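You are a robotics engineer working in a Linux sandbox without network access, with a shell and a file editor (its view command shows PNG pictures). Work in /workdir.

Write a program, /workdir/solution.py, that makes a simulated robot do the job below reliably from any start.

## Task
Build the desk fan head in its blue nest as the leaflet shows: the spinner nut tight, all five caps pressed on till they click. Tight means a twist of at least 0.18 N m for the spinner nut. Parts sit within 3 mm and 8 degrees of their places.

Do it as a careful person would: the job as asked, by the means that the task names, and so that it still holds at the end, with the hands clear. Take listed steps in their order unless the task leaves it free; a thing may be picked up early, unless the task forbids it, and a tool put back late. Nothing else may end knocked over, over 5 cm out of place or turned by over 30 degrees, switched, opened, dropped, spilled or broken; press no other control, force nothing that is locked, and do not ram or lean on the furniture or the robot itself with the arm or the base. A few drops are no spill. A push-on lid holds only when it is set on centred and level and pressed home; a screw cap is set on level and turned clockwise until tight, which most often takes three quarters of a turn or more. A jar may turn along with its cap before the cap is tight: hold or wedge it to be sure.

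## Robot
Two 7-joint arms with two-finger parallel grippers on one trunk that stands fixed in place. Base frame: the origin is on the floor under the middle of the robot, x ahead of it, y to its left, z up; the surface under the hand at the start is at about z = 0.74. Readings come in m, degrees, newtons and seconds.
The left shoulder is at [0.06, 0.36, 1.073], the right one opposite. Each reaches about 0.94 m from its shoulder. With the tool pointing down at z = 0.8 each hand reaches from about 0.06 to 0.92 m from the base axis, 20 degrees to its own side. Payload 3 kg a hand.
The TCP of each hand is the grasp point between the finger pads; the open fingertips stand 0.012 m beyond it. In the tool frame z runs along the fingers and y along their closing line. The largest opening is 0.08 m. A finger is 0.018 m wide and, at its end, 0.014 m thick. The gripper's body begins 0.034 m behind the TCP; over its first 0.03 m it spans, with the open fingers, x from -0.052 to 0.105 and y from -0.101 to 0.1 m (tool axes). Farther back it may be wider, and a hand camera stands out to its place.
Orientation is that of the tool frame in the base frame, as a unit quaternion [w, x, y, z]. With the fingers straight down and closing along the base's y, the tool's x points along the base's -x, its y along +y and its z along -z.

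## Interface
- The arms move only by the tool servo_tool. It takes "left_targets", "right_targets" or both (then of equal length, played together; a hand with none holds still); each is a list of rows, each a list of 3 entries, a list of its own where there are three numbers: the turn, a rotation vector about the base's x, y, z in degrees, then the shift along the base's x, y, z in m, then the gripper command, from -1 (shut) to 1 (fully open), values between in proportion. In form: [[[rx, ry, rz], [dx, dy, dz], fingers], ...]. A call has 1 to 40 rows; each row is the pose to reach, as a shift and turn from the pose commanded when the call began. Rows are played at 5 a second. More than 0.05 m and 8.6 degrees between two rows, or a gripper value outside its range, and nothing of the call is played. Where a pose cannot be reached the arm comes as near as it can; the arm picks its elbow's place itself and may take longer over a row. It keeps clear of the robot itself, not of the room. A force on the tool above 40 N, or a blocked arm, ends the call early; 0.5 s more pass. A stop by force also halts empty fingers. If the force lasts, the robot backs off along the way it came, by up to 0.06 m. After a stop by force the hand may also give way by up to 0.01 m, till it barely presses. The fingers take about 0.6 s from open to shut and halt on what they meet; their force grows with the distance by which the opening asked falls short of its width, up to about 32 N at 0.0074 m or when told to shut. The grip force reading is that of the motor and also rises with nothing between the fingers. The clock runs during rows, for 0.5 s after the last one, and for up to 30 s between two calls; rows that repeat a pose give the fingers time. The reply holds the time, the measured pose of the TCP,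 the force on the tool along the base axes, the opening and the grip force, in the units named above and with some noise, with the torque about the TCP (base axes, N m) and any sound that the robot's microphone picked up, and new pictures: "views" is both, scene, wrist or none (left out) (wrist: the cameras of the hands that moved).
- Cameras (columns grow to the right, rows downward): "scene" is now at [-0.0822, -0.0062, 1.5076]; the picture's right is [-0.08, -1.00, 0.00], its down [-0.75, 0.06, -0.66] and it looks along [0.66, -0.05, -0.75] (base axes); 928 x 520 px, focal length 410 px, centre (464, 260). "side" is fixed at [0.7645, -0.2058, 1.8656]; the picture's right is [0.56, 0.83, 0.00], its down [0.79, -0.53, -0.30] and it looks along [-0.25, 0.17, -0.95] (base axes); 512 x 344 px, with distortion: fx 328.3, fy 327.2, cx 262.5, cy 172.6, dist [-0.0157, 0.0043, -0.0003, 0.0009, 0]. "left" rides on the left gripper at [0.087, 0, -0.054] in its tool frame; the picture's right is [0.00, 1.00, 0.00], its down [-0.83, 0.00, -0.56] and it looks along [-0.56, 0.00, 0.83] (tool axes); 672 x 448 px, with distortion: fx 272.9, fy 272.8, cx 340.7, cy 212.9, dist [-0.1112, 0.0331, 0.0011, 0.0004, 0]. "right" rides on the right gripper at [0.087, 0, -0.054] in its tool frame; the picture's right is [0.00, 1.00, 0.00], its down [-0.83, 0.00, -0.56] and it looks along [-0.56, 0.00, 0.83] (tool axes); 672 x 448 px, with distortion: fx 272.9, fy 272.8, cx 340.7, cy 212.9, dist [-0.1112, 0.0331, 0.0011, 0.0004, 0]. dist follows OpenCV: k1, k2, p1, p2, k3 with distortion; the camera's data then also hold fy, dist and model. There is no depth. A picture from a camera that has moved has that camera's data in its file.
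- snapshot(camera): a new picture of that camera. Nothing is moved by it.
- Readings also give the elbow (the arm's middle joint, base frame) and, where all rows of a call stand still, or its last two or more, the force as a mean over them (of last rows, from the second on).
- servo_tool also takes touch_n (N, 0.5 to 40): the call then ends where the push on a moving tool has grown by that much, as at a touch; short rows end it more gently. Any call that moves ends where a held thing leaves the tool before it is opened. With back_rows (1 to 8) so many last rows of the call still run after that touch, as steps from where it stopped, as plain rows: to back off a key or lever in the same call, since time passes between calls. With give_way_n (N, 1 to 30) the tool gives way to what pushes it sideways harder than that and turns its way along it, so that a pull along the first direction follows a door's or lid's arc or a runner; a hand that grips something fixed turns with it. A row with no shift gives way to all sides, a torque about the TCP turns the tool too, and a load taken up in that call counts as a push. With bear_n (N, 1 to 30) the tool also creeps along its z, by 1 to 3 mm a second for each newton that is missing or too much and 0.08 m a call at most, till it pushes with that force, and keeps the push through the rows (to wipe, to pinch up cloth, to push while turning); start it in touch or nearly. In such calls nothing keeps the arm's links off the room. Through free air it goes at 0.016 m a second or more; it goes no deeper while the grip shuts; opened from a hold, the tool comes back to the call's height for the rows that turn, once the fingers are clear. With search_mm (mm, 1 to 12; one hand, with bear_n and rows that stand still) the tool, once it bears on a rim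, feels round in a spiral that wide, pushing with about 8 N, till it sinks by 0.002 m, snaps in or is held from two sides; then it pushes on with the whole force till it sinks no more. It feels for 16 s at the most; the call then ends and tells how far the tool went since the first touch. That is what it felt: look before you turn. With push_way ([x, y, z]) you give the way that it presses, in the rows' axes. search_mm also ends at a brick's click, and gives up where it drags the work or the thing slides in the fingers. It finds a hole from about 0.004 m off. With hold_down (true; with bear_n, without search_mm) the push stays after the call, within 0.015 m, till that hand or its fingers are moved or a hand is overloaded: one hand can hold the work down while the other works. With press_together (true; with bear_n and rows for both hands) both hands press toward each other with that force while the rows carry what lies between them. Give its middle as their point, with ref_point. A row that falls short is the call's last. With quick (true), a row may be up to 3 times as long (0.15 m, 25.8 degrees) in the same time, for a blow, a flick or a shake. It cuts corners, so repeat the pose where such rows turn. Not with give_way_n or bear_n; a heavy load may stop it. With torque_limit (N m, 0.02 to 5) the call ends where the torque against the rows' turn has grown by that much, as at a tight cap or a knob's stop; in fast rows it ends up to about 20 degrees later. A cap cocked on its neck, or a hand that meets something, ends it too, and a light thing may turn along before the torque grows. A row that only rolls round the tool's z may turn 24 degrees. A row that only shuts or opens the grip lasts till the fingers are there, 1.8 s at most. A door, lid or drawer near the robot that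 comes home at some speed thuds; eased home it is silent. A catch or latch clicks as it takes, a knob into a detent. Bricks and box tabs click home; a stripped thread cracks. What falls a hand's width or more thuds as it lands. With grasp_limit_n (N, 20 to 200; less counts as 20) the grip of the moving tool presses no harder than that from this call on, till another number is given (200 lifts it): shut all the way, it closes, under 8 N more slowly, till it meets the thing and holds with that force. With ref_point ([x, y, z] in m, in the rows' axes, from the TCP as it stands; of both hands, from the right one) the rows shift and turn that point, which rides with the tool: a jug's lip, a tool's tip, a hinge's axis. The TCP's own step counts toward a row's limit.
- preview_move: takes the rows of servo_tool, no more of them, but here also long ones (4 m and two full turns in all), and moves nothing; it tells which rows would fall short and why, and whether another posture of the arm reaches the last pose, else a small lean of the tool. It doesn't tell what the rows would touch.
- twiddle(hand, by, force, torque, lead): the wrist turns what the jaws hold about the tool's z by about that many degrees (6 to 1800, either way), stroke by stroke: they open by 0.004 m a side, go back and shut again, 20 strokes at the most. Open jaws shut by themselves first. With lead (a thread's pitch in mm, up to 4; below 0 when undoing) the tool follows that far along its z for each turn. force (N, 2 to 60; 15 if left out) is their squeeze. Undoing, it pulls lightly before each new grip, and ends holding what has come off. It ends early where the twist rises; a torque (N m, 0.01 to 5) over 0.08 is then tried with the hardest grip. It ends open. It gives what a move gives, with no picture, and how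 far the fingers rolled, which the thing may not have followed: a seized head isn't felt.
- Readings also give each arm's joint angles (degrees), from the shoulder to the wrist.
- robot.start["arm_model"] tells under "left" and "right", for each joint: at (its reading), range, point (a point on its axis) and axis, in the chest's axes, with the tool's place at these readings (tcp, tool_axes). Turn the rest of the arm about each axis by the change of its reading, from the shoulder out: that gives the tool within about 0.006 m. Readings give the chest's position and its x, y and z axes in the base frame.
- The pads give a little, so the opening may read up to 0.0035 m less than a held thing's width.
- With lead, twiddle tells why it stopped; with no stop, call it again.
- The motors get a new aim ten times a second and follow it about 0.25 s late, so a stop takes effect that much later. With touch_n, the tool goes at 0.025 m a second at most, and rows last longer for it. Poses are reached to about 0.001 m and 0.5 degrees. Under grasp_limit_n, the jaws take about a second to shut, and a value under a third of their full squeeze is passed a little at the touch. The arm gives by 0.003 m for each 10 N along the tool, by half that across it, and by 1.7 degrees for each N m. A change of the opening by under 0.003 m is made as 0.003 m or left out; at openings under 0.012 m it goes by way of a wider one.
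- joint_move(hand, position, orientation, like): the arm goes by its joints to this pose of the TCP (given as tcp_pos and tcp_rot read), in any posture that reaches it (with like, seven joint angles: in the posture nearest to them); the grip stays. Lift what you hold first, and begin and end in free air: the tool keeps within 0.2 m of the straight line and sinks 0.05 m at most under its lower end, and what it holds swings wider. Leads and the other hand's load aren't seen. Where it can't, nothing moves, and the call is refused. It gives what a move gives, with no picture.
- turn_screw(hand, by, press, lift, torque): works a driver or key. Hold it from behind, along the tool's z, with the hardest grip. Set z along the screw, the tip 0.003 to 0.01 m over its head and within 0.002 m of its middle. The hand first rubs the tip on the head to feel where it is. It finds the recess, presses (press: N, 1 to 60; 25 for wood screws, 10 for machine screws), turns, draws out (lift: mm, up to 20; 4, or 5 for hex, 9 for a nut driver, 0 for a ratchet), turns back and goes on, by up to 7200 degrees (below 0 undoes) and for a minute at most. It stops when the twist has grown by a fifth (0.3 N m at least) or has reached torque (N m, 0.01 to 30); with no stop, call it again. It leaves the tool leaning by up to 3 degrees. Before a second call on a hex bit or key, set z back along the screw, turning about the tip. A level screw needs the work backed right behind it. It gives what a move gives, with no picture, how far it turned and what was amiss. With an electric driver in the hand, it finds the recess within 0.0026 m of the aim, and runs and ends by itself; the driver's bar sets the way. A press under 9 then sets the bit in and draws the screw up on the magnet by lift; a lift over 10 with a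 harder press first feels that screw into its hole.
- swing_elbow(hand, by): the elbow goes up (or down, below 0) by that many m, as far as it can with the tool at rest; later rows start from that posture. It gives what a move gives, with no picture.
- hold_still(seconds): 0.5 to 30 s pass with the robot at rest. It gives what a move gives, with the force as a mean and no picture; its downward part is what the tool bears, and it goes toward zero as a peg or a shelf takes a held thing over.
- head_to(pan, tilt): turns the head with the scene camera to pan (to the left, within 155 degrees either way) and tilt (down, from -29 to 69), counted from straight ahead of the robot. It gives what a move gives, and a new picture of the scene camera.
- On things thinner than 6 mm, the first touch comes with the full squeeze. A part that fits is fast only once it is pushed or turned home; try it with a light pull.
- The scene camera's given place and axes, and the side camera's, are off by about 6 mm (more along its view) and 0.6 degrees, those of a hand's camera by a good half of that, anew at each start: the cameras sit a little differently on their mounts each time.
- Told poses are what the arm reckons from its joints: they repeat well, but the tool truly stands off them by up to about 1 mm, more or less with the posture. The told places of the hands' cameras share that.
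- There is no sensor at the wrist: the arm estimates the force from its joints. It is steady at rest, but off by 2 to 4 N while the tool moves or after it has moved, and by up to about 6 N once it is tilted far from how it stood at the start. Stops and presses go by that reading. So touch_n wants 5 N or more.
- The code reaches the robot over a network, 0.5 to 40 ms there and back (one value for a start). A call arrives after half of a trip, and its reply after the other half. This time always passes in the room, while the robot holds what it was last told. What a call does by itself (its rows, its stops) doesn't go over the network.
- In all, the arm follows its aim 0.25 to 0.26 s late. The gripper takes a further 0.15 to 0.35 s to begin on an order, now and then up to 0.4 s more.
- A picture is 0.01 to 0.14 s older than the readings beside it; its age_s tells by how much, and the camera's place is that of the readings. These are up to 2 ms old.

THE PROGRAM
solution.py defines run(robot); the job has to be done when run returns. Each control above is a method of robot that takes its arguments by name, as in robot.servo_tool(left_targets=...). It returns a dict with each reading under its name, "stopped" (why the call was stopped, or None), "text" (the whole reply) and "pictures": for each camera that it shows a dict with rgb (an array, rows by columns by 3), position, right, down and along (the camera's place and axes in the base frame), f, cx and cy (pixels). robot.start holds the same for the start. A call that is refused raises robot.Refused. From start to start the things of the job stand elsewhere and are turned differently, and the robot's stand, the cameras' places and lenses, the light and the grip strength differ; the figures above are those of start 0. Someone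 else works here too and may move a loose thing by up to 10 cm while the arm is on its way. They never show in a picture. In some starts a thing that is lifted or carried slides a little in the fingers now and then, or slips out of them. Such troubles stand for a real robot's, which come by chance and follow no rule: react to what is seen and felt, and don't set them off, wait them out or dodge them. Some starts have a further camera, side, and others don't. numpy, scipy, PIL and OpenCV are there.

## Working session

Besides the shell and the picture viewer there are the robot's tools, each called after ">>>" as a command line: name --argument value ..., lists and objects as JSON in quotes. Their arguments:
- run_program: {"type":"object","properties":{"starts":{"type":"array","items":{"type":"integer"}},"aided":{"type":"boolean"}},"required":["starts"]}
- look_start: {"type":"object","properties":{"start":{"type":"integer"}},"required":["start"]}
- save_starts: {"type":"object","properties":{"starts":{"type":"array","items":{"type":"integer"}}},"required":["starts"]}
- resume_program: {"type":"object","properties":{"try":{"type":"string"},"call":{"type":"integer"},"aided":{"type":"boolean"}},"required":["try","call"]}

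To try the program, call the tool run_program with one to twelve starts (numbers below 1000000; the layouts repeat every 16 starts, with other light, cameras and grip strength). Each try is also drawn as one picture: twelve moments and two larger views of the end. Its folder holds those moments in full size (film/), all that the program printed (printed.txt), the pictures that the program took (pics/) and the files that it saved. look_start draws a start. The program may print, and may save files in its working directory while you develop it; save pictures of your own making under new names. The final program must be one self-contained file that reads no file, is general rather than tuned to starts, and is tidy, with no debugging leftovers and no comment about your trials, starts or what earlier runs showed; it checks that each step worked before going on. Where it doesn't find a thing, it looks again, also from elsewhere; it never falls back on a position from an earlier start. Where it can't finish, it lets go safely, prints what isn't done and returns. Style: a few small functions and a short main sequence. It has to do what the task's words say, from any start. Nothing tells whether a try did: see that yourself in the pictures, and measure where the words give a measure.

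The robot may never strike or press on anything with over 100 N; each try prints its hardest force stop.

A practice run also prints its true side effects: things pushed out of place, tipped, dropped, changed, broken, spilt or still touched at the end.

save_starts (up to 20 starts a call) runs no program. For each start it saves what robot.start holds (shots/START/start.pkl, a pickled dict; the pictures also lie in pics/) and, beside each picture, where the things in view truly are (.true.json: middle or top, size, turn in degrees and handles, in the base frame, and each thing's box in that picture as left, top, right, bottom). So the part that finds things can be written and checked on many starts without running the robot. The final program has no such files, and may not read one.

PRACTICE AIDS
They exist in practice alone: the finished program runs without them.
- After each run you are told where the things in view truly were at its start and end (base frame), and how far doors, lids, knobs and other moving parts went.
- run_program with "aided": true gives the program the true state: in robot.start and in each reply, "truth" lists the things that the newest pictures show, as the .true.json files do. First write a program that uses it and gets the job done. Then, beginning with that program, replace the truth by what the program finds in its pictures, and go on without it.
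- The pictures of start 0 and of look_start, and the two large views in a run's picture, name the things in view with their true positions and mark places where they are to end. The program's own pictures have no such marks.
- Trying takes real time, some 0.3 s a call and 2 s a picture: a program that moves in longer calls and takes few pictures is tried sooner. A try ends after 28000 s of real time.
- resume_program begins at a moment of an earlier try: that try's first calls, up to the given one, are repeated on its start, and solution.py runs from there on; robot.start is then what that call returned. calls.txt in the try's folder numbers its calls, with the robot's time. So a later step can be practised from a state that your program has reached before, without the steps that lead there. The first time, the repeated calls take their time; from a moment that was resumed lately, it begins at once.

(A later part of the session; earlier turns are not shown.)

View /workdir/tmp/a.png

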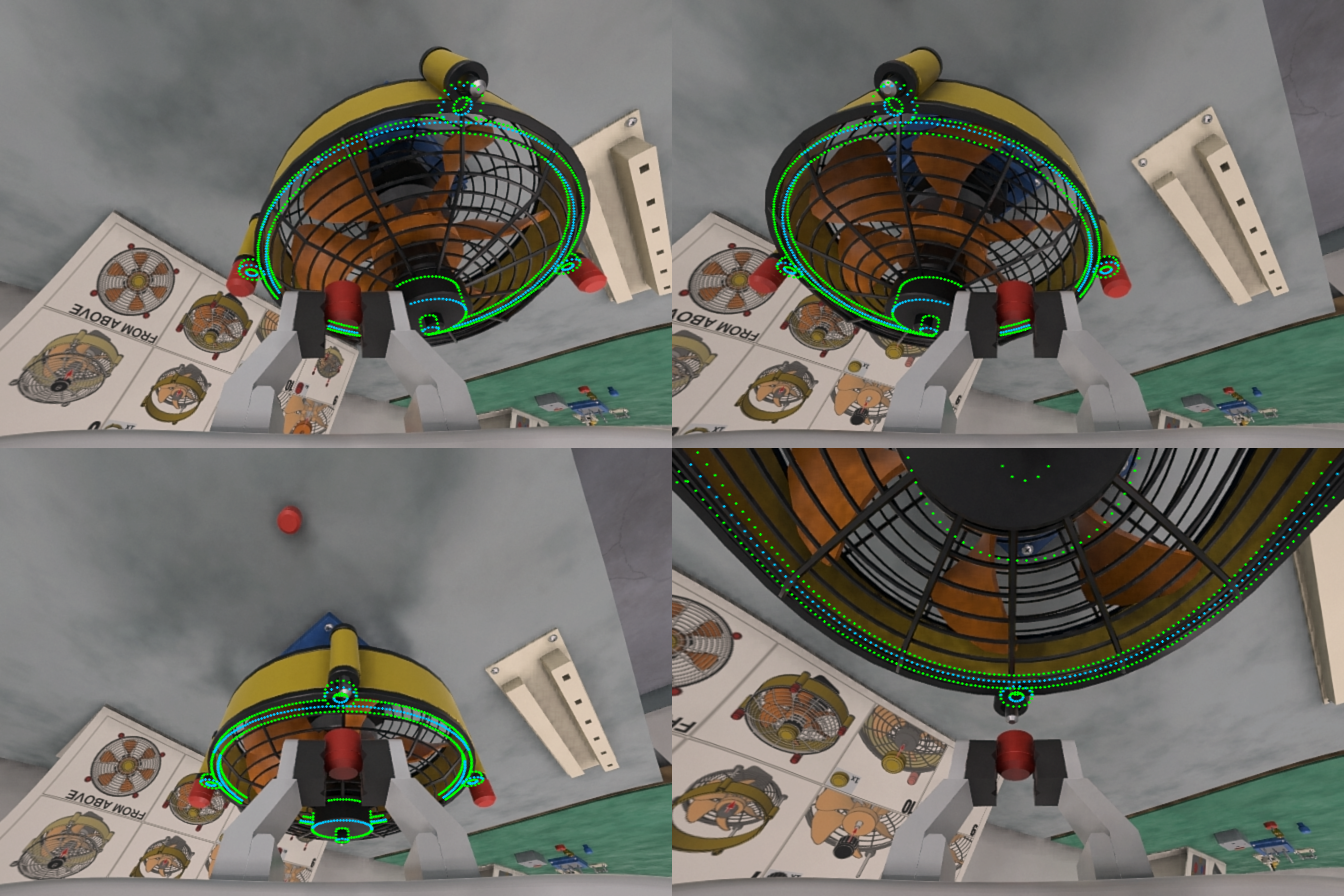

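```bash
cd /workdir && cat src/85_handle.py
```

```text
# ---------------------------------------------------------------- handling parts

def fit_load(arm, view, guesses, freedom):
    """Fits the part in the hand to a view, starting from each of the guesses; tells how well the view agrees."""
    kind = arm.load.kind  # dev
    frame, agreement = locate([view], arm.load.shape, view.tool @ guesses, freedom, pivot=view.tool, reaches=(5, 3, 2, 2))
    if arm.load.kind == "back" and not arm.load.has("ring"):
        turned = [frame @ turn("z", yaw) for yaw in sorted(range(-45, 45, 3), key=abs)]
        frame, agreement = locate([view], studs_shape(), turned, (0.3, 0.3, 0.3, 0.1, 0.1, 3))
    log('  load', kind, show(inverse(arm.load.frame) @ inverse(view.tool) @ frame), round(agreement, 2), 'w', mm(arm.width), 'tcp', show(inverse(frame) @ view.tool)); keep('load', kind, [view], frame)  # dev
    arm.load.frame = inverse(view.tool) @ frame
    return agreement


def find_load(arm, view):
    """Finds the part in the hand again, which may have slid in the fingers or, held by one side, sagged."""
    sags = (0, -3, 3, -6, 6) if arm.load.kind == "ring" else (0,)
    changes = itertools.product((0, -10, 10, -20, 20, -30, 30), (0, -4, 4), sags, (0, 3, 6, 9, -3))
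    guesses = np.array([shift(x * MM, 0, z * MM) @ turn("y", pitch) @ turn("x", sag) @ arm.load.frame for pitch, x, sag, z in changes])
    return fit_load(arm, view, guesses[:150], (1, 0.3, 0.7, 0.5, 2, 0.5) if len(sags) == 1 else (1, 0.5, 1, 3, 2, 0.5))


def find_root(arm):
    """Finds a blade in fingers that have just shut on the sides of its root, and so turned it square to them and shifted it."""
    view, held = arm.look(), arm.load.frame
    axis = np.cross(held[:3, 1], (0, np.sign(held[1, 1]), 0))
    square = turn(axis, np.degrees(np.arcsin(np.linalg.norm(axis)))) @ held
    root = view.tool @ pose(carry(held, BLADE_ROOT) * (1, 0, 1), square[:3, :3])
    frames = np.array([shift(*root[:2, 0] * x * MM) @ root @ turn("y", pitch) @ shift(*-BLADE_ROOT)
                       for x in range(-10, 23, 2) for pitch in range(-24, 25, 4)])
    frames[:, 2, 3] += np.maximum(TABLE - carry(frames, CLOUDS["blade"])[..., 2].min(1), 0)
    scores = Patch(view, view.tool[:3, 3], ORANGE, view.screens, 1.9 * MM).score(CLOUDS["blade"], frames)
    fit_load(arm, view, inverse(view.tool) @ frames[np.argsort(-scores)[:5]], (3, 0.3, 1, 0.7, 4, 0.7))


def close_up(bench, way):
    """Hovers over the thing to be taken and measures it, and the parts round it, from close by."""
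    arm, thing, tool = way.arm, way.thing, way.frame @ way.grip.tool
    arm.open(way.grip.opening, 1)
    travel(bench, arm, shift(z=45 * MM) @ tool, way.joints)
    views = look_round(bench, arm)
    frame, agreement = identify(thing, views, bench.things())
    latest = refine(thing.at(frame), views[-1:], bench.things(without=thing))[1]
    log('  see', thing.kind, show(inverse(thing.frame) @ frame), round(agreement, 2), round(latest, 2), len(views), show(frame)); keep('see', thing.kind, views, frame)  # dev
    if min(agreement, 1.5 * latest) < 0.35:
        bench.loose.remove(thing)
        raise Failed(f"the {thing.kind} is not where it was")
    thing.frame = frame
    for other in bench.loose:
        if other is not thing and np.linalg.norm(other.middle() - tool[:3, 3]) < 0.07:
            frame, agreement = refine(other, views, bench.things())
            log('    near', other.kind, show(inverse(other.frame) @ frame), round(agreement, 2))  # dev
            other.frame = frame if agreement > 0.45 else other.frame


def reach_for(bench, way):
    """Lowers the open fingers round the thing."""
    arm, tool = way.arm, way.frame @ way.grip.tool
    arm.open(way.grip.opening, 3)
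    hover = shift(z=45 * MM) @ tool
    if apart(arm.aim, hover)[1] < 20:
        arm.line(hover, 0.05)
    else:
        travel(bench, arm, hover, way.joints)
    expect(lower(arm, tool, touch=7) < 2.5 * MM, f"the fingers met something beside the {way.thing.kind}")


def shut_on(arm, thing, widths, firmly=True):
    """Shuts the fingers gently on a thing, and then perhaps firmly; if they end between these widths, it is the arm's load."""
    height = arm.tool[2, 3]
    for rows, force in ((9, 20), (4, 200))[:1 + firmly]:
        smooth = arm.open(0, rows, grasp_limit_n=force)
        (force > 20 or not firmly or not widths[0] < arm.width < widths[1]) and log('  shut', mm(arm.width), mm(widths))  # dev
        expect(smooth and arm.tool[2, 3] < height + 3 * MM and widths[0] < arm.width < widths[1], f"the fingers did not get hold of the {thing.kind}")
    arm.load = thing.at(inverse(arm.tool) @ thing.frame)
    arm.load.width = arm.width


def stand_up(arm, blade):
    """Shuts the fingers on a lying blade's root, which stands it on its peg, and then takes hold of it higher up."""
    shut_on(arm, blade, ROOT_WIDTHS, firmly=False)
    arm.load = None
    arm.open(arm.width + 3.2 * MM)
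    arm.line(shift(z=9.5 * MM) @ arm.aim, 0.02, rest=1)
    shut_on(arm, blade, ROOT_WIDTHS)
    find_root(arm)


def grasp(arm, thing, grip):
    """Takes hold of the part between the open fingers and works out how it sits in them."""
    if grip.upends:
        stand_up(arm, thing)
    elif grip.held is None:
        shut_on(arm, thing, (0.4 * grip.width, grip.opening), firmly=False)
        if thing.kind == "blade" and ROOT_WIDTHS[0] < arm.width < ROOT_WIDTHS[1] and abs(arm.load.frame[1, 0]) < 0.3:
            find_root(arm)
    else:
        shut_on(arm, thing, grip.width + np.array([-2.5, 2]) * MM)
        arm.load.frame = shift(y=-carry(arm.load.frame, grip.held[:3, 3])[1]) @ arm.load.frame


def take(bench, way):
    """Picks a thing up."""
    arm = way.arm
    reach_for(bench, way)
    grasp(arm, way.thing.at(way.frame), way.grip)
    bench.loose.remove(way.thing)
    rise(bench, arm)
    if way.grip.held is not None:
        find_load(arm, arm.look())


def let_go(arm, gap=5 * MM):
    """Opens the fingers just enough and draws them up off the part; gives the part where it was let go."""
    thing = arm.load.at(arm.tool @ arm.load.frame)
    arm.open(arm.load.width + gap, 5)
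    arm.load = None
    arm.line(shift(z=12 * MM) @ arm.aim, 0.03)
    arm.line(shift(z=30 * MM) @ arm.aim, 0.08, rest=1)
    arm.aim = arm.tool
    return thing


def put_down(bench, arm):
    """Sets the part in the hand on a free spot of the bench and sees how it has come to lie."""
    tool, joints = resting_pose(bench, arm)
    log('PUT', arm.load.kind, show(tool))  # dev
    travel(bench, arm, shift(z=50 * MM) @ tool, joints)
    short = lower(arm, shift(z=-1 * MM) @ tool, touch=6)
    log('  short', mm(short))  # dev
    expect(short < (12 if arm.load.kind == "blade" else 6) * MM, f"the spot for the {arm.load.kind} is not free")
    thing = let_go(arm, 10 * MM)
    bench.loose.append(thing)
    views, middle = look_round(bench, arm), thing.middle()
    frame, agreement = (refine if thing.kind == "blade" else identify)(thing, views, bench.things())
    found = thing.at(frame) if agreement > 0.7 or thing.members else find(thing.kind, views, middle[:2, None] + (-0.06, 0.06), bench.things(without=thing))
    keep('put', thing.kind, views, found.frame if found else thing.frame)  # dev
    expect(found, f"the {thing.kind} is not where it was put")
    log('  lies', show(found.frame), 'let go at', show(thing.frame), round(thing.face_up(), 2), round(found.face_up(), 2))  # dev
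    thing.frame = found.frame


def line_up(bench, arm, goal):
    """Brings the part in the hand over the handiest of the goal's seats and measures both; gives that seat."""
    kind, base = arm.load.kind, goal.base
    costs, joints = rate_seats(arm, goal, [Grip(None, inverse(arm.load.frame), arm.width, 0)], bench.cloud())
    best = (costs[0] + bench.whims(len(goal.seats))).argmin()
    expect(np.isfinite(costs[0, best]), f"the {kind} cannot be set in as it is held")
    seat = goal.seats[best]
    travel(bench, arm, shift(z=hover_height(kind, base.frame @ seat)) @ base.frame @ seat @ inverse(arm.load.frame), joints[0, best])
    views, shape = look_round(bench, arm), base.shape.round_about(seat[:3, 3])
    expect(find_load(arm, views[-1]) > 0.33, f"the {kind} is not as it was in the fingers")
    others = [(thing.shape, thing.frame) for thing in bench.things(without=base)
              if thing.kind != "nest" and np.linalg.norm(thing.middle() - arm.tool[:3, 3]) < 0.2]
    sightings = [(view, shape, view.screens + others + [(arm.load.bulk, view.tool @ arm.load.frame)] * (kind != "guard")) for view in views]
    guesses = [base.frame] + [shift(*step) @ base.frame for step in circle(3.5 * MM, 0, 6)]
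    freedom = (2, 2, 1, 0, 0, {"hub": 3, "guard": 0.3}.get(base.kind, 1))
    frame, agreement = best_fit(sightings, guesses, freedom, pivot=base.frame @ shift(*seat[:3, 3]))
    log('  base', base.kind, show(inverse(base.frame) @ frame), round(agreement, 2), len(views), round(costs[0, best], 1)); keep('base', base.kind, views, frame)  # dev
    expect(agreement > 0.42, f"the {base.kind} is not where it was")
    bench.adjust(base, frame)
    return frame @ seat


def sink(arm, seat, drop):
    """Lowers the part in the hand until it is no more than drop above its seat, feeling round for the hole if need be."""
    tool = shift(z=drop) @ seat @ inverse(arm.load.frame)
    arm.line(aloft(tool, arm.aim[2, 3]), 0.02, rest=1)
    short = lower(arm, shift(z=-1.5 * MM) @ tool, 0.01, 6) - 1.5 * MM
    log('  sink', mm(short), mm((arm.tool - tool)[:2, 3]))  # dev
    if short > 3.5 * MM:
        arm.play([arm.aim] * 2, bear_n=8, search_mm=3.5, push_way=[0, 0, -1])
        x, y, z = (arm.tool - tool)[:3, 3]
        expect(np.hypot(x, y) < 6 * MM and z > -drop - 6 * MM, f"the {arm.load.kind} has gone past its seat")
        short = lower(arm, shift(x, y, -1.5 * MM) @ tool, 0.01, 6) - 1.5 * MM
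        log('  searched', mm(short), mm((arm.tool - tool)[:2, 3]))  # dev
    check_load(arm)
    expect(short < 3.5 * MM, f"the {arm.load.kind} does not go in")


def pressing_pose(cap, attitude):
    """The shut fingers' tips on a cap. Leaning ones would cock it toward the hand, so they press on its far rim."""
    tip = np.array([np.clip(-60 * attitude[2, 0], -11.5, 11.5), 0, 11.5]) * MM
    return shift(*carry(cap.frame, (0, 0, CLOUDS[cap.kind][:, 2].max())) - carry(attitude, tip)) @ attitude


def press_home(bench, arm, cap):
    """Presses a cap that stands on its seat, squarely if the arm can, harder and harder until it snaps home."""
    hover = arm.aim
    arm.open(0, 5)
    tool = pressing_pose(cap, downward(heading(hover) + 180))
    if not passable(bench, arm, hover, shift(z=10 * MM) @ tool, arm.joints):
        tool = pressing_pose(cap, hover)
    arm.line(shift(z=15 * MM) @ tool, 0.03, rest=1)
    if lower(arm, shift(z=-4 * MM) @ tool, 0.015, 6) > 0.5 * MM:
        for force in (15, 22, 28, 30):
            if not arm.snapped:
                arm.play([arm.aim] * 8, bear_n=force, push_way=[0, 0, -1])
    log('  click', arm.snapped, mm(arm.tool[2, 3] - TABLE))  # dev
    arm.line(shift(z=22 * MM) @ arm.aim, 0.05, rest=1)
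    arm.aim = arm.tool
    arm.open(PARTS[cap.kind].width * MM + 5 * MM)
    arm.line(hover, 0.03, rest=1)


def tighten(arm):
    """Turns the nut down its thread until it is tight."""
    for _ in range(8):
        arm.call(arm.robot.twiddle, hand=arm.side, by=720, force=30, torque=0.3, lead=1.25)
        if "rose to the torque asked for" in arm.text:
            log('  tight', mm((arm.tool @ arm.load.frame)[2, 3] - TABLE))  # dev
            return True
    return False


def find_seated(bench, arm, thing, seat):
    """The thing that the hand has just left on this seat, as it is seen to sit there."""
    kind = thing.kind  # dev
    others = [(other.shape, other.frame) for other in bench.things() if np.linalg.norm(other.middle() - seat[:3, 3]) < 0.12]
    guesses = [shift(z=height * MM) @ seat for height in (0, 4, 8, 12)]
    for again in (False, True):
        views = look_round(bench, arm) if again else [arm.look()]
        frame, agreement = locate(views, thing.shape, guesses, (1, 1, 1, 2, 2, 2), others)
        log('  seated', kind, show(inverse(seat) @ frame), round(agreement, 2)); keep('seated', kind, views, frame)  # dev
        if agreement > 0.45 and sits(frame, seat):
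            break
    expect(agreement > 0.3 or thing.members, f"the {thing.kind} is not on its seat")
    return thing.at(frame)


def sits(frame, seat):
    offset = inverse(seat) @ frame
    return np.linalg.norm(offset[:3, 3]) < 2.8 * MM and tilt(offset) < 7


def set_in(bench, arm, goal):
    """Puts the part in the hand into one of the goal's seats and makes it fast; unless it then sits there, it stays loose."""
    kind, arm.snapped = arm.load.kind, False
    seat = line_up(bench, arm, goal)
    sink(arm, seat, goal.drop)
    fast = kind != "nut" or tighten(arm)
    thing = find_seated(bench, arm, let_go(arm), seat)
    if kind.endswith("cap") and not arm.snapped:
        press_home(bench, arm, thing)
        fast, thing = arm.snapped, find_seated(bench, arm, thing, seat)
    if fast and sits(thing.frame, seat) and goal.base.kind != "rack":
        bench.fan += thing.at(seat).parts()
    else:
        bench.loose.append(thing)
```

```bash
cd /workdir && cat src/90_main.py src/80_move.py
```

```text
# ---------------------------------------------------------------- the job

def move(bench, way, grips, goal):
    """Takes a thing and puts it into the goal, or aside, unless a close look shows that it cannot be taken like that."""
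    log('TAKE', way.thing.kind, way.arm.side, round(way.cost, 1), getattr(grips, '__name__', ''), goal and goal.base.kind, show(way.frame @ way.grip.tool))  # dev
    close_up(bench, way)
    if way := best_way(bench, way.thing, grips(way.thing), goal, like=way):
        take(bench, way)
        if goal:
            set_in(bench, way.arm, goal)
        else:
            put_down(bench, way.arm)


def lift_out(bench):
    """Takes the fan, as far as it is built, out of its nest and stands it on the bench."""
    bench.lifted = joined(bench.fan)
    bench.fan, bench.loose = [], bench.loose + [bench.lifted]
    move(bench, *choose(bench, clearing_moves(bench, [bench.lifted]), "back"))


def buried(bench):
    """Whether the part that is wanted next, if it is on the bench at all, lies under the fan."""
    kind = missing(bench)[0]
    wanted = [thing for thing in bench.loose if thing.kind == kind]
    return kind in SMALL_PARTS and all(not thing.on_fan() and apart(thing.frame, bench.fan[0].frame)[0] < 0.13 for thing in wanted)


def clear_surroundings(bench):
    """Moves aside what the fan would put out of reach; where even the bare back is in the way, it is lifted out for that."""
    for _ in range(10):
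        things = stranded(bench) if len(bench.fan) < 2 else []
        if not things:
            return
        ways = [best_way(bench, thing, any_grips(thing)) for thing in things]
        if bench.fan and not all(way and way.cost < AWKWARD for way in ways):
            lift_out(bench)
        else:
            move(bench, *choose(bench, clearing_moves(bench, things), things[0].kind))


def missing(bench):
    return [kind for kind, count in COUNTS.items() for _ in range(count - len(bench.built(kind)))]


def empty_hands(bench):
    """Puts down what the hands hold and opens them wide, so that no part stays hanging between the fingers."""
    for arm in bench.arms:
        if arm.load:
            put_down(bench, arm)
        arm.open(arm.opening)
        rise(bench, arm)
        arm.open(WIDE)


def stand_back(bench):
    empty_hands(bench)
    for arm in bench.arms:
        park(bench, arm)


def get_ready(bench):
    stand_back(bench)
    for arm in bench.arms:
        calibrate(bench, arm)


def build(bench):
    """Goes on with the job from however things are."""
    empty_hands(bench)
    survey(bench)
    if bench.setbacks % 5 == 2 and buried(bench):
        lift_out(bench)
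        survey(bench)
    clear_surroundings(bench)
    moves = 0
    while wanted := missing(bench):
        expect(moves < 10, f"no {wanted[0]} gets onto the fan")
        move(bench, *choose(bench, building_moves(bench, wanted[0]), wanted[0]))
        moves += 1
        if len(bench.fan) > bench.progress:
            bench.progress, bench.setbacks, moves = len(bench.fan), 0, 0


def persist(bench, step, tries):
    """Carries out a step, starting it over after each trouble, until so many tries in a row have got no further."""
    bench.setbacks = 0
    while bench.setbacks < tries:
        try:
            return step(bench)
        except Failed as trouble:
            print(trouble)
            log('FAILED', trouble)  # dev
            bench.setbacks += 1


def run(robot):
    bench = Bench(robot)
    persist(bench, get_ready, 3)
    persist(bench, build, 14)
    persist(bench, stand_back, 5)
    print("not done: " + ", ".join(missing(bench)) if missing(bench) else "the fan head is built")


# ---------------------------------------------------------------- moving about

def expect(condition, trouble):
    if not condition:
        raise Failed(trouble)


def check_load(arm):
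    """Makes sure that the fingers still have their part."""
    if arm.load and arm.width < 0.5 * arm.load.width:
        kind, arm.load = arm.load.kind, None
        raise Failed(f"the {kind} has slipped out of the fingers")


def arrive(arm, target):
    check_load(arm)
    distance, angle = apart(arm.tool, target)
    expect(distance < 4 * MM and angle < 3, f"the {arm.side} hand did not get where it was to go")


def held_up(arm, target):
    """Whether the hand, in a few small steps down toward the target, gets no further."""
    for _ in range(3):
        if arm.aim[2, 3] < target[2, 3] + 0.5 * MM:
            return True
        arm.line(aloft(target, arm.aim[2, 3] - 1.5 * MM), 0.008)
        if arm.tool[2, 3] > arm.aim[2, 3] + 1.2 * MM:
            arm.line(arm.tool)
            return True
    return False


def lower(arm, target, speed=0.025, touch=10):
    """Feels its way down to the target, on past stops that were no touch; tells how far above the target it ends."""
    for _ in range(20):
        if arm.line(target, speed, rest=1, touch_n=touch) or held_up(arm, target):
            break
    return arm.tool[2, 3] - target[2, 3]


def passable(bench, arm, start, end, joints):
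    """Whether hand and load can go straight from one pose, which these joints are near to, to another."""
    count = int(max(5, apart(start, end)[0] / (10 * MM)))
    tools, points = np.array([between(start, end, share) for share in np.linspace(0, 1, count + 1)[1:]]), bench.cloud()
    if arm.load and cKDTree(points).query(carry(tools, arm.load.cloud()[::3]))[0].min() < 6 * MM:
        return False
    joints, reached = arm.chain.solve(tools, joints)
    points = skyline(points)
    return (reached.all() and wrist_room(arm.chain, joints, points).min() > 10 * MM
            and min(room(tool, arm.width, arm.width, points) for tool in tools) > 4 * MM)


def way_inward(bench, arm, tool, joints):
    """The poses by which a load near the bench's edge or far off is taken further in, too low to bounce out of reach if it falls."""
    if not arm.load:
        return []
    low, high = bench.area.T
    step = np.clip(tool[:2, 3], low + 0.19, np.array([REACH, high[1]]) - 0.19) - tool[:2, 3]
    for height, share in itertools.product((65, 100, 135), (1, 0.6)) if np.linalg.norm(step) > 50 * MM else ():
        start = shift(z=max(TABLE + height * MM - carry(tool, arm.load.cloud())[:, 2].min(), 0)) @ tool
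        end = shift(*step * share) @ start
        if passable(bench, arm, start, end, joints) and passable(bench, arm, end, aloft(end), joints) and not arm.refusals(aloft(end)):
            return [start, end]
    return []


def rise(bench, arm):
    """Takes the hand up into the free air, drawing its load out from under the fan first."""
    if arm.tool[2, 3] > TRAVEL - 10 * MM:
        return
    free = arm.line(shift(z=15 * MM) @ arm.aim, 0.04)
    check_load(arm)
    if arm.load and not free:
        bench.loose.append(let_go(arm))
        raise Failed(f"the {bench.loose[-1].kind} is caught on something")
    for back in bench.built("back") if arm.load else ():
        points = carry(arm.tool, arm.load.cloud()) - back.frame[:3, 3]
        overlap = 104 * MM - np.linalg.norm(points[points[:, 2] < 55 * MM, :2], axis=1).min(initial=1)
        if overlap > 0 and np.linalg.norm(points[:, :2].mean(0)) > 60 * MM:
            arm.line(shift(*unit(points[:, :2].mean(0)) * overlap) @ arm.aim, 0.025, touch_n=10)
    for tool in way_inward(bench, arm, arm.aim, arm.joints):
        arm.line(tool, 0.1)
        arrive(arm, tool)
    arm.line(aloft(arm.aim), 0.15)
    check_load(arm)


def park(bench, arm):
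    tool = shift(0.3, np.copysign(0.6, arm.chain.shoulder[1]), 1.05) @ downward()
    if apart(arm.tool, tool)[0] > 10 * MM:
        rise(bench, arm)
        arm.swing(tool, arm.chain.solve(tool)[0])


def travel(bench, arm, target, joints):
    """Brings the hand down to the target from above."""
    for other in bench.arms:
        if other is not arm:
            park(bench, other)
    rise(bench, arm)
    outer, inner = way_inward(bench, arm, target, joints) or (target, target)
    arm.swing(aloft(inner), arm.chain.solve(aloft(inner), joints)[0])
    arrive(arm, aloft(inner))
    if inner[2, 3] < TRAVEL:
        arm.line(aloft(inner, TABLE + 0.19), 0.1)
        lower(arm, inner)
        arrive(arm, inner)
    if inner is not target:
        arm.line(outer, 0.06)
        arrive(arm, outer)
        lower(arm, target)
        arrive(arm, target)


def look_round(bench, arm):
    """Views from both sides of where the hand hovers, and last from there."""
    hover, views = arm.aim, []
    across = hover[:3, 1]
    along = unit(np.cross(across, (0, 0, -1)))
    for side in (-1, 1):
        steps = [(-60, 40), (-35, 30), (0, 40), (40, 40), (-50 * side, 0), (-25 * side, -20)]
        places = (shift(*(x * along + side * y * across) * MM + (0, 0, z * MM)) @ hover for x, y in steps for z in (10, 40))
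        place = next((place for place in places if passable(bench, arm, hover, place, arm.joints)), None)
        if place is not None:
            arm.line(place, 0.12, rest=1)
            views.append(arm.look())
            arm.line(hover, 0.12, rest=1)
    arrive(arm, hover)
    return views + [arm.look()]


# ---------------------------------------------------------------- surveying the bench

def calibrate(bench, arm):
    """Finds out how the camera sits on the hand."""
    for x in (0.4, 0.46, 0.52):
        tool = shift(x, np.copysign(0.9 - x, arm.chain.shoulder[1]), 1.05) @ downward()
        arm.swing(tool, arm.chain.solve(tool)[0])
        views = []
        for width in (0.02, 0.05, 0.08):
            arm.open(width, 6)
            views.append(arm.look())
        mount, agreement = mount_from_fingers(views)
        log('mount', arm.side, show(mount), round(agreement, 2))  # dev
        if agreement > 0.7:
            arm.mount = mount
            break
    park(bench, arm)


def scan(bench, arm):
    """Views from above of this arm's side of the bench, with the bench's top made a neutral grey."""
    row, views = (0.38, 0.12) if arm.side == "left" else (-0.54, -0.32, -0.1), []
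    for x, y, lean in [(0.52, y, -20) for y in row] + [(0.78, y, -34) for y in row[::-1]]:
        x, y = np.array([x, y]) + bench.random.uniform(-0.03, 0.03, 2) * (bench.setbacks > 0)
        tools = [shift(x - back, y, 1.02) @ downward(180 + yaw, lean) for back in (0, 0.05) for yaw in (0, -15, 15, -30, 30)]
        joints, reached = arm.chain.solve(tools)
        if reached.any():
            travel(bench, arm, tools[reached.argmax()], joints[reached.argmax()])
            views.append(arm.look())
    places = np.stack([*np.meshgrid(np.linspace(0.55, 0.85, 20), np.linspace(-0.5, 0.35, 50)), np.full((50, 20), TABLE)], -1)
    gains = 128 / np.median(np.concatenate([sample(view.rgb, view.project(places))[view.inside(view.project(places))] for view in views]), 0)
    arm.gains = arm.gains * gains
    for view in views:
        view.rgb *= gains
    return views


def inspect(bench, place):
    """Views of a place from as close above it as a hand gets."""
    tools = [shift(*place + (0, 0, height * MM)) @ downward(yaw, -15) for height in (50, 70, 100, 130) for yaw in range(0, 360, 30)]
    costs, joints = zip(*(rate(arm, tools, [Grip(None, None, 0, WIDE)] * len(tools), bench.cloud() + (0, 0, 15 * MM)) for arm in bench.arms))
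    costs = np.array(costs) + [50 * tool[2, 3] for tool in tools]
    side, best = np.unravel_index(costs.argmin(), costs.shape)
    if np.isinf(costs.min()):
        return []
    rise(bench, bench.arms[side])
    bench.arms[side].open(WIDE)
    travel(bench, bench.arms[side], tools[best], joints[side][best])
    return look_round(bench, bench.arms[side])


def track_down(bench, kind, views):
    """Looks closely at the spots, anywhere on the bench or the fan, that have a lost part's colour; gives the part, or None."""
    for spot in colour_spots(kind, views, bench.area + (0.015, -0.015), bench.things(), 3):
        close = inspect(bench, spot)
        middles = colour_spots(kind, close, spot[:2, None] + (-0.025, 0.025), bench.things(), 1) if close else []
        places = [middle + step for middle in middles for step in (0, *circle(5 * MM, 0, 4), *circle(10 * MM, 0, 8))]
        fits = [identify(Thing(kind, shift(*place - MIDDLES[kind])), close, bench.things()) for place in places]
        frame, agreement = max(fits, key=lambda entry: entry[1], default=(None, 0))
        log('  tracked', kind, fits and show(frame), round(agreement, 2), len(close)); fits and keep('see', kind, close, frame)  # dev
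        if agreement > 0.5:
            return Thing(kind, frame)
    return None


def find_part(bench, kind, views, area):
    """One more part of this kind, wherever it has got to; a small one may stay lost for now, and then this gives None."""
    things = bench.things()
    if kind in SMALL_PARTS:
        return find(kind, views, area, things, 0.52) or track_down(bench, kind, views) or find(kind, views, area, things)
    if kind == "back":
        thing = find_fan(bench.lifted, views, area, things)
    else:
        thing = find(kind, views, area, things, 0.52) or find_askew(kind, views, area, things)
    expect(thing, f"the {kind} is not to be seen")
    return thing


def survey(bench):
    """Looks the whole bench over and finds its fixtures and all parts that are not yet on the fan."""
    views = [view for arm in bench.arms for view in scan(bench, arm)]
    keep('survey', views)  # dev
    if not bench.fixtures:
        back = find("back", views, ((0.4, 1.0), (-0.5, 0.4)), [])
        expect(back, "the fan's back is not to be seen")
        back.frame[2, 3] = TABLE
        bench.fixtures, bench.fan, bench.area = [Thing("nest", back.frame)], [back], bench_area(views, back)
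    bench.fixtures, bench.loose = bench.built("nest"), [thing for thing in bench.loose if thing.on_fan()]
    area = bench.area + (-0.01, 0.01)
    behind = ((bench.fixtures[0].frame[0, 3] + 0.12, 1.3), area[1])
    for kind in ("leaflet", "rack"):
        bench.fixtures += filter(None, [find(kind, views, behind if kind == "leaflet" else area, bench.things())])
    expect(bench.built("rack"), "the blades' rack is not to be seen")
    for kind in ("back", "ring", "guard", *SMALL_PARTS):
        for _ in range(COUNTS[kind] - sum(part.kind == kind for thing in bench.things() for part in thing.parts())):
            bench.loose += filter(None, [find_part(bench, kind, views, area)])
    log('survey', [(t.kind, mm(t.frame[:3, 3], 0)) for t in bench.things()])  # dev
```

```bash
cd /workdir && cat src/60_parts.py src/50_fit.py; cat tools/v2.py; cat build.sh
```

```text
# ---------------------------------------------------------------- the parts

def ramp(values, low, high):
    return np.clip((values - low) / (high - low), 0, 1)


def warm_colour(low, high, strength):
    """A test for colours between red (0) and yellow (1) that gives 0 to 1 for each pixel."""
    def test(pixels):
        red, green, blue = np.moveaxis(pixels, -1, 0)
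        hue = (green - blue) / np.maximum(red - blue, 1)
        return ramp((red - blue) / (red + blue + 10), strength, strength + 0.15) * ramp(hue, low, low + 0.1) * ramp(hue, high, high - 0.1)
    return test


def dark(pixels):
    return ramp(pixels.max(-1), 110, 45)


def white(pixels):
    return ramp(pixels.min(-1), 128, 180)


def cream(pixels):
    return ramp(pixels[..., 0] / (pixels[..., 2] + 1), 1.03, 1.1) * ramp(pixels.min(-1), 70, 100)


RED, ORANGE, YELLOW = warm_colour(-0.5, 0.22, 0.2), warm_colour(0.18, 0.75, 0.15), warm_colour(0.68, 1.4, 0.15)
STUDS = circle(90.0, 0, 4, phase=45)[:, :2]
HUB_POCKETS = [turn("z", yaw) @ shift(18.9 * MM, 0, 12 * MM) for yaw in range(0, 360, 60)]
RACK_POCKETS = [shift(-19.6 * MM, y * MM, 22 * MM) for y in range(-125, 126, 50)]
VANE = np.array([(5, 7.2, 13.8, 87.9), (9, 7.3, 14.9, 84.4), (13, 7.5, 17.4, 80.3), (18, 7.9, 22.4, 74.2), (23, 8.2, 28.7, 67.7),
                 (28, 8.5, 35.3, 60.7), (33, 8.8, 41.1, 53.2), (38, 9.1, 45, 44.9), (43, 9.5, 46.5, 37.6), (47.2, 9.6, 41.9, 35.9),
                 (50.4, 9.7, 31.9, 36.1), (53.1, 10.1, 18.1, 35.7)])


def blade_shape():
    """Root block, peg and vane; the origin is under the block, x runs outward. VANE holds x, z, chord and pitch."""
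    rings = []
    for x, z, chord, pitch in VANE:
        _, along, normal = turn("x", pitch)[:3, :3].T
        middle = np.array([x, 0, z]) + np.outer(np.linspace(-0.5, 0.5, 5), chord * along)
        rings.append(np.r_[middle - 0.85 * normal, middle[::-1] + 0.85 * normal] * MM)
    return Shape([block((-5, 5), (-6, 6), (0, 13.9)), block((-2.85, 2.85), (-4.35, 4.35), (-9.9, 0)), loft(rings)], colour=ORANGE)


def pocket_lines(pockets):
    mouth = np.array([(-2.88, -4.4, 0), (2.88, -4.4, 0), (2.88, 4.4, 0), (-2.88, 4.4, 0)]) * MM
    return [line for pocket in pockets for line in drawn_loop(carry(pocket, mouth) / MM)]


def hub_shape():
    return Shape([lathe([(26.3, 0), (26.3, 12)], 24)], pocket_lines(HUB_POCKETS) + drawn_loop(circle(6.0, 12, 6, phase=30)), spacing=MM)


def rack_shape():
    rails = [block((-28.6, -10.6), (-145, 145), (3, 22)), block((13, 32), (-135, 152), (3, 13.5))]
    return Shape([block((-35, 35), (-168, 168), (0, 3))] + rails, pocket_lines(RACK_POCKETS), spacing=2 * MM)


def studs_shape():
    pieces = []
    for stud in STUDS:
        pieces += [lathe([(7.3, 70.7), (7.3, 74.3)], 16, stud), lathe([(2.45, 74.3), (2.45, 115.2), (1.65, 116)], 12, stud)]
    return Shape(pieces, spacing=2 * MM)


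def back_shape():
    rim = lathe([(84.2, 70), (84.2, 74.3), (80, 74.3), (80, 70)], 48, hollow=True)
    shaft = [lathe([(12, 58), (12, 58.4)], 24), lathe([(5.75, 58.4), (5.75, 78.6)], 6), lathe([(3.85, 78.6), (3.85, 110.6), (3.05, 111.4)], 12)]
    return Shape([rim, *studs_shape().pieces, *shaft], spacing=2 * MM)


def nest_shape():
    pocket = drawn_loop(circle(28.4 * 2 ** 0.5, 29.4, 4, phase=45))
    return Shape([block((-41.7, 41.7), (-55.4, 55.4), (0, 6.6)), block((-41, 41), (-40, 40), (6.6, 29.4))], pocket, spacing=2 * MM)


def frame_pieces(height):
    """A rim with four lugs."""
    lugs = [lathe([(7.05, 0), (7.05, height), (3.05, height), (3.05, 0)], 16, stud, hollow=True) for stud in STUDS]
    return [lathe([(84.6, 0), (84.6, height), (80.6, height), (80.6, 0)], 48, hollow=True)] + lugs


SHAPES = {
    "back": back_shape(),
    "nest": nest_shape(),
    "rack": rack_shape(),
    "leaflet": Shape([loft([block((-4, 190), (-220, 220), (0, 1))[0][:4], block((145, 175), (-220, 220), (268, 269))[0][:4]])], spacing=1),
    "spacer": Shape([lathe([(12, 0), (12, 8.9), (6.3, 8.9), (5.8, 8.3), (5.8, 0)], hollow=True)], spacing=MM),
    "hub": hub_shape(),
    "blade": blade_shape(),
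    "disc": Shape([lathe([(24.3, 0), (24.3, 9), (4.6, 9), (4.3, 8.5), (4.3, 0)], 48, hollow=True)], colour=ORANGE, spacing=MM),
    "nut": Shape([lathe([(14.4, 0), (14.4, 14.9), (12.5, 17)])], spacing=MM),
    "ring": Shape(frame_pieces(29.7), colour=YELLOW, spacing=2 * MM),
    "guard": Shape(frame_pieces(3.9) + [lathe([(18, 20), (18, 31.7)]), lathe([(3.8, 31.7), (3.8, 37.6)], 12)], spacing=2 * MM),
    "stud cap": Shape([lathe([(7, 0), (7, 11.8), (5, 14)], 24)], colour=RED, spacing=MM),
    "centre cap": Shape([lathe([(17, 0), (17, 8.7), (13.9, 10.4)])], colour=YELLOW, spacing=MM),
}
# The room that things take up, which includes their wirework and the motor.
CAGE = lathe([(27, 51), (60, 52), (82, 70), (80, 70), (66, 59), (27, 53)], hollow=True)
BULKS = {**SHAPES, "back": Shape(SHAPES["back"].pieces + [CAGE, block((-27.4, 27.4), (-27.4, 27.4), (8.5, 53))], spacing=1),
         "guard": Shape(SHAPES["guard"].pieces + [lathe([(82, 2), (75, 9), (64, 17), (18, 22)])], spacing=1)}
CLOUDS = {kind: shape.scatter({"leaflet": 14, "nest": 4, "back": 4, "rack": 4, "guard": 4, "ring": 4}.get(kind, 2.2) * MM) for kind, shape in BULKS.items()}
# The holes that tell one end of a round part from the other.
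HOLES = {"hub": Shape([], pocket_lines(HUB_POCKETS), spacing=MM),
         **{kind: Shape([], drawn_loop(circle(radius, 0, 16), -1)) for kind, radius in (("nut", 4.4), ("stud cap", 2.8), ("centre cap", 4.2))}}
MIDDLES = {kind: cloud.mean(0) for kind, cloud in CLOUDS.items()}
SMALL_PARTS = ("disc", "hub", "nut", "spacer", "centre cap", "stud cap", "blade")
BLADE_ROOT, BLADE_PEG, ROOT_WIDTHS = np.array([0, 0, 7 * MM]), np.array([0, 0, -9.9 * MM]), (10 * MM, 13 * MM)
LYING = turn("y", 16.6) @ turn("x", -44.3)


class Thing:
    """Something on the bench or on the fan; members are the parts, placed in its frame, of one that is made of several."""

    def __init__(self, kind, frame):
        self.kind, self.frame, self.members = kind, frame, []
        self.shape, self.bulk, self.points = SHAPES[kind], BULKS[kind], CLOUDS[kind]

    def at(self, frame):
        thing = copy.copy(self)
        thing.frame = frame
        return thing

    def parts(self):
        return [member.at(self.frame @ member.frame) for member in self.members] or [self]

    def has(self, kind):
        return any(member.kind == kind for member in self.members)

    def cloud(self):
        return carry(self.frame, self.points)

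    def middle(self):
        return self.cloud().mean(0)

    def on_fan(self):
        return self.frame[2, 3] > TABLE + 46 * MM

    def face_up(self):
        """1 for a thing that lies the right way up (a blade: so that it can be stood on its peg), -1 for an overturned one."""
        return self.frame[2, :3] @ LYING[2, :3] if self.kind == "blade" else self.frame[2, 2]


def cloud_of(things):
    return np.concatenate([np.zeros((1, 3))] + [thing.cloud() for thing in things])


def joined(parts):
    """Parts that are built on the first of them, as one thing of its kind."""
    whole = Thing(parts[0].kind, parts[0].frame)
    whole.members = members = [part.at(inverse(whole.frame) @ part.frame) for part in parts]
    whole.shape = Shape([(carry(part.frame, vertices), faces) for part in members for vertices, faces in part.shape.pieces], spacing=2 * MM)
    whole.bulk = Shape([(carry(part.frame, vertices), faces) for part in members for vertices, faces in part.bulk.pieces], spacing=1)
    whole.points = cloud_of(members)[1:]
    return whole

# ---------------------------------------------------------------- fitting shapes to pictures

def edge_marks(view, shape, frame, screens=()):
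    """The shape's visible marks in this view, with their pixels, outward directions and whether they are outline."""
    eye = view.camera[:3, 3]
    chosen, outline = shape.visible(carry(inverse(frame), eye))
    points = carry(frame, shape.marks[chosen])
    pixels = view.project(points)
    free = view.inside(pixels, 4)
    for screen, place in screens:
        free[free] = ~screen.hides(carry(inverse(place), eye), carry(inverse(place), points[free]))
    chosen, outline, points, pixels = chosen[free], outline[free], points[free], pixels[free]
    along = view.project(points + shape.tangents[chosen] @ frame[:3, :3].T * 0.1 * MM) - pixels
    outward = view.project(points + (shape.side_a + shape.side_b)[chosen] @ frame[:3, :3].T * 0.1 * MM) - pixels
    across = unit(along)[:, ::-1] * [1, -1]
    across *= np.where((across * outward).sum(1, keepdims=True) < 0, -1, 1)
    scale = np.linalg.norm(along, axis=1) * np.linalg.norm(points - eye, axis=1) / (0.1 * MM * view.focal[0])
    return chosen, pixels, across, outline, shape.weights[chosen] * np.minimum(scale, 1)


def find_edges(view, pixels, across, reach, colour=None, outline=None):
    """How far along each direction the most likely edge lies, in pixels, and how clear it is (0 to 1)."""
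    steps = np.arange(-reach - 2.5, reach + 2.6, 0.5)
    line = pixels[:, None] + across[:, None] * steps[:, None]
    sideways = across[:, None, ::-1] * [1, -1]
    colours = sum(sample(view.rgb, line + k * sideways) for k in (-1, 0, 1)) / 3
    slope = np.linalg.norm(colours[:, 3:] - colours[:, :-3], axis=2)
    slope = (slope[:, 1:] + slope[:, :-1]) / 2
    before, middle, after = slope[:, 1:-3], slope[:, 2:-2], slope[:, 3:-1]
    offsets = steps[4:-4] + 0.25 * (after - before) / np.maximum(2 * middle - before - after, 1e-6)
    clear = np.where((middle >= before) & (middle > after), np.clip((middle - 5) / 20, 0, 1) * (1 + middle / 150), 0)
    if colour:
        own = colour(colours)
        clear *= np.where(outline[:, None], 0.15 + 0.85 * np.clip(own[:, :-8] - own[:, 8:], 0, 1), 0.1 + 0.6 * own[:, :-8] * own[:, 8:])
    best = (clear * np.exp(-0.5 * (steps[4:-4] / (0.7 * reach)) ** 2)).argmax(1)
    rows = np.arange(len(best))
    return np.clip(offsets[rows, best], -reach - 1, reach + 1), np.minimum(clear[rows, best], 1)


def nudge(change):
    return pose(change[:3], Rotation.from_rotvec(change[3:]).as_matrix())


def fit(sightings, guess, freedom, reaches=(6, 4, 3, 2, 2), pivot=None):
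    """Refines a pose until the shape's edges lie on those in the pictures.

    sightings are (view, shape, screens) triples; freedom tells how far the guess may be off along (mm) and about (degrees)
    its own axes or those of the pivot. Returns the pose and the share of the outline that the pictures confirm.
    """
    spread = np.maximum(np.r_[np.array(freedom[:3]) * MM, np.radians(freedom[3:])], 1e-7)
    pivot = guess if pivot is None else pivot
    change, agreement, local = np.zeros(6), 0.0, inverse(pivot) @ guess
    for reach in reaches:
        found = []
        for view, shape, screens in sightings:
            chosen, pixels, across, outline, weights = edge_marks(view, shape, pivot @ nudge(change) @ local, screens)
            if len(chosen):
                offsets, clear = find_edges(view, pixels, across, reach, shape.colour, outline)
                found.append((view, shape.marks[chosen], pixels + across * offsets[:, None], across, weights, clear, outline))
        if not found:
            return guess, 0.0
        weights, clear, outline = (np.concatenate([entry[k] for entry in found]) for k in (4, 5, 6))

        def misses(trial):
            frame = pivot @ nudge(trial) @ local
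            return np.concatenate([((view.project(carry(frame, marks)) - seen) * across).sum(1) for view, marks, seen, across, *_ in found])

        miss = misses(change)
        slopes = np.stack([(misses(change + step) - miss) / 1e-6 for step in np.eye(6) * 1e-6], 1)
        step = np.zeros(6)
        for tolerance in reach * np.array([1, 0.5, 0.3, 0.3]):
            trust = weights * clear / (1 + ((miss + slopes @ step) / tolerance) ** 2) ** 2 / (0.5 * reach) ** 2
            step = -np.linalg.solve(slopes.T @ (slopes * trust[:, None]) + np.diag(spread ** -2),
                                    slopes.T @ (trust * miss) + change / spread ** 2)
        change += step
        counted = weights * np.where(outline, 1, 0.3)
        agreement = (counted * (np.abs(miss + slopes @ step) < 0.9) * (clear > 0.2)).sum() / max(counted.sum(), 1e-9)
    return pivot @ nudge(change) @ local, agreement


def best_fit(sightings, guesses, freedom, **options):
    """fit from one guess after another until one agrees well; a later guess has to do clearly better than an earlier one."""
    best = guesses[0], -1.0
    for guess in guesses:
        frame, agreement = fit(sightings, guess, freedom, **options)
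        best = (frame, agreement) if agreement > best[1] + 0.07 else best
        if agreement > 0.62:
            break
    return best


def locate(views, shape, guesses, freedom, screens=(), **options):
    """best_fit for one shape in views of the hands' cameras."""
    return best_fit([(view, shape, [*view.screens, *screens]) for view in views], guesses, freedom, **options)

from lib import *
import os,sys
STUD=studs_shape()
for run in sorted(r for r in os.listdir('../runs') if r[:3] in sys.argv[1:]):
    A=store(run+'/',['base','load','seated','state'])
    for i,s in enumerate(A):
        if s[0]=='base' and s[1]=='back' and A[i-1][1] in('ring',):
            ld=A[i-1]; views=s[2]; load=Thing(ld[1],inverse(views[-1].tool)@ld[3])
            st=[e for e in A[:i] if e[0]=='state'][-1]; fan=[Thing(*t) for t in st[3]]
            others=[(t.shape,t.frame) for t in fan[1:]]
            sg=[(v,STUD,v.screens+others+[(load.bulk,v.tool@load.frame)]*(ld[1]!='guard')) for v in views]
            fits=[fit(sg,s[3]@turn('z',y),(0.7,0.7,0.3,0,0,2),reaches=(3,2,2)) for y in (0,-1,1,-2,2)]
            f,a=max(fits,key=lambda e:e[1])
            nx=A[i+1] if i+1<len(A) else ['']
            print(run,ld[1],'prev %.1f'%heading(fan[0].frame),'fit %.1f'%heading(s[3]),'new %.1f %.2f (%.2f)'%(heading(f),a,fits[0][1]),mm((f-s[3])[:3,3]),'seated %.1f'%wrap(heading(nx[3]),90) if nx[0]=='seated' else 'FAIL')
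#!/bin/bash
# ./build.sh exp/dev.py : development build ; ./build.sh : final build
cd /workdir
if [ -n "$1" ]; then cat src/*.py "$@" > solution.py; else cat src/*.py | grep -v '# dev$' > solution.py; fi
cat src/*.py > tools/lib.py
cat tools/offline_tail.py >> tools/lib.py
python3 -c "import ast;ast.parse(open('solution.py').read())"
python3 -m pyflakes solution.py 2>/dev/null | head
```

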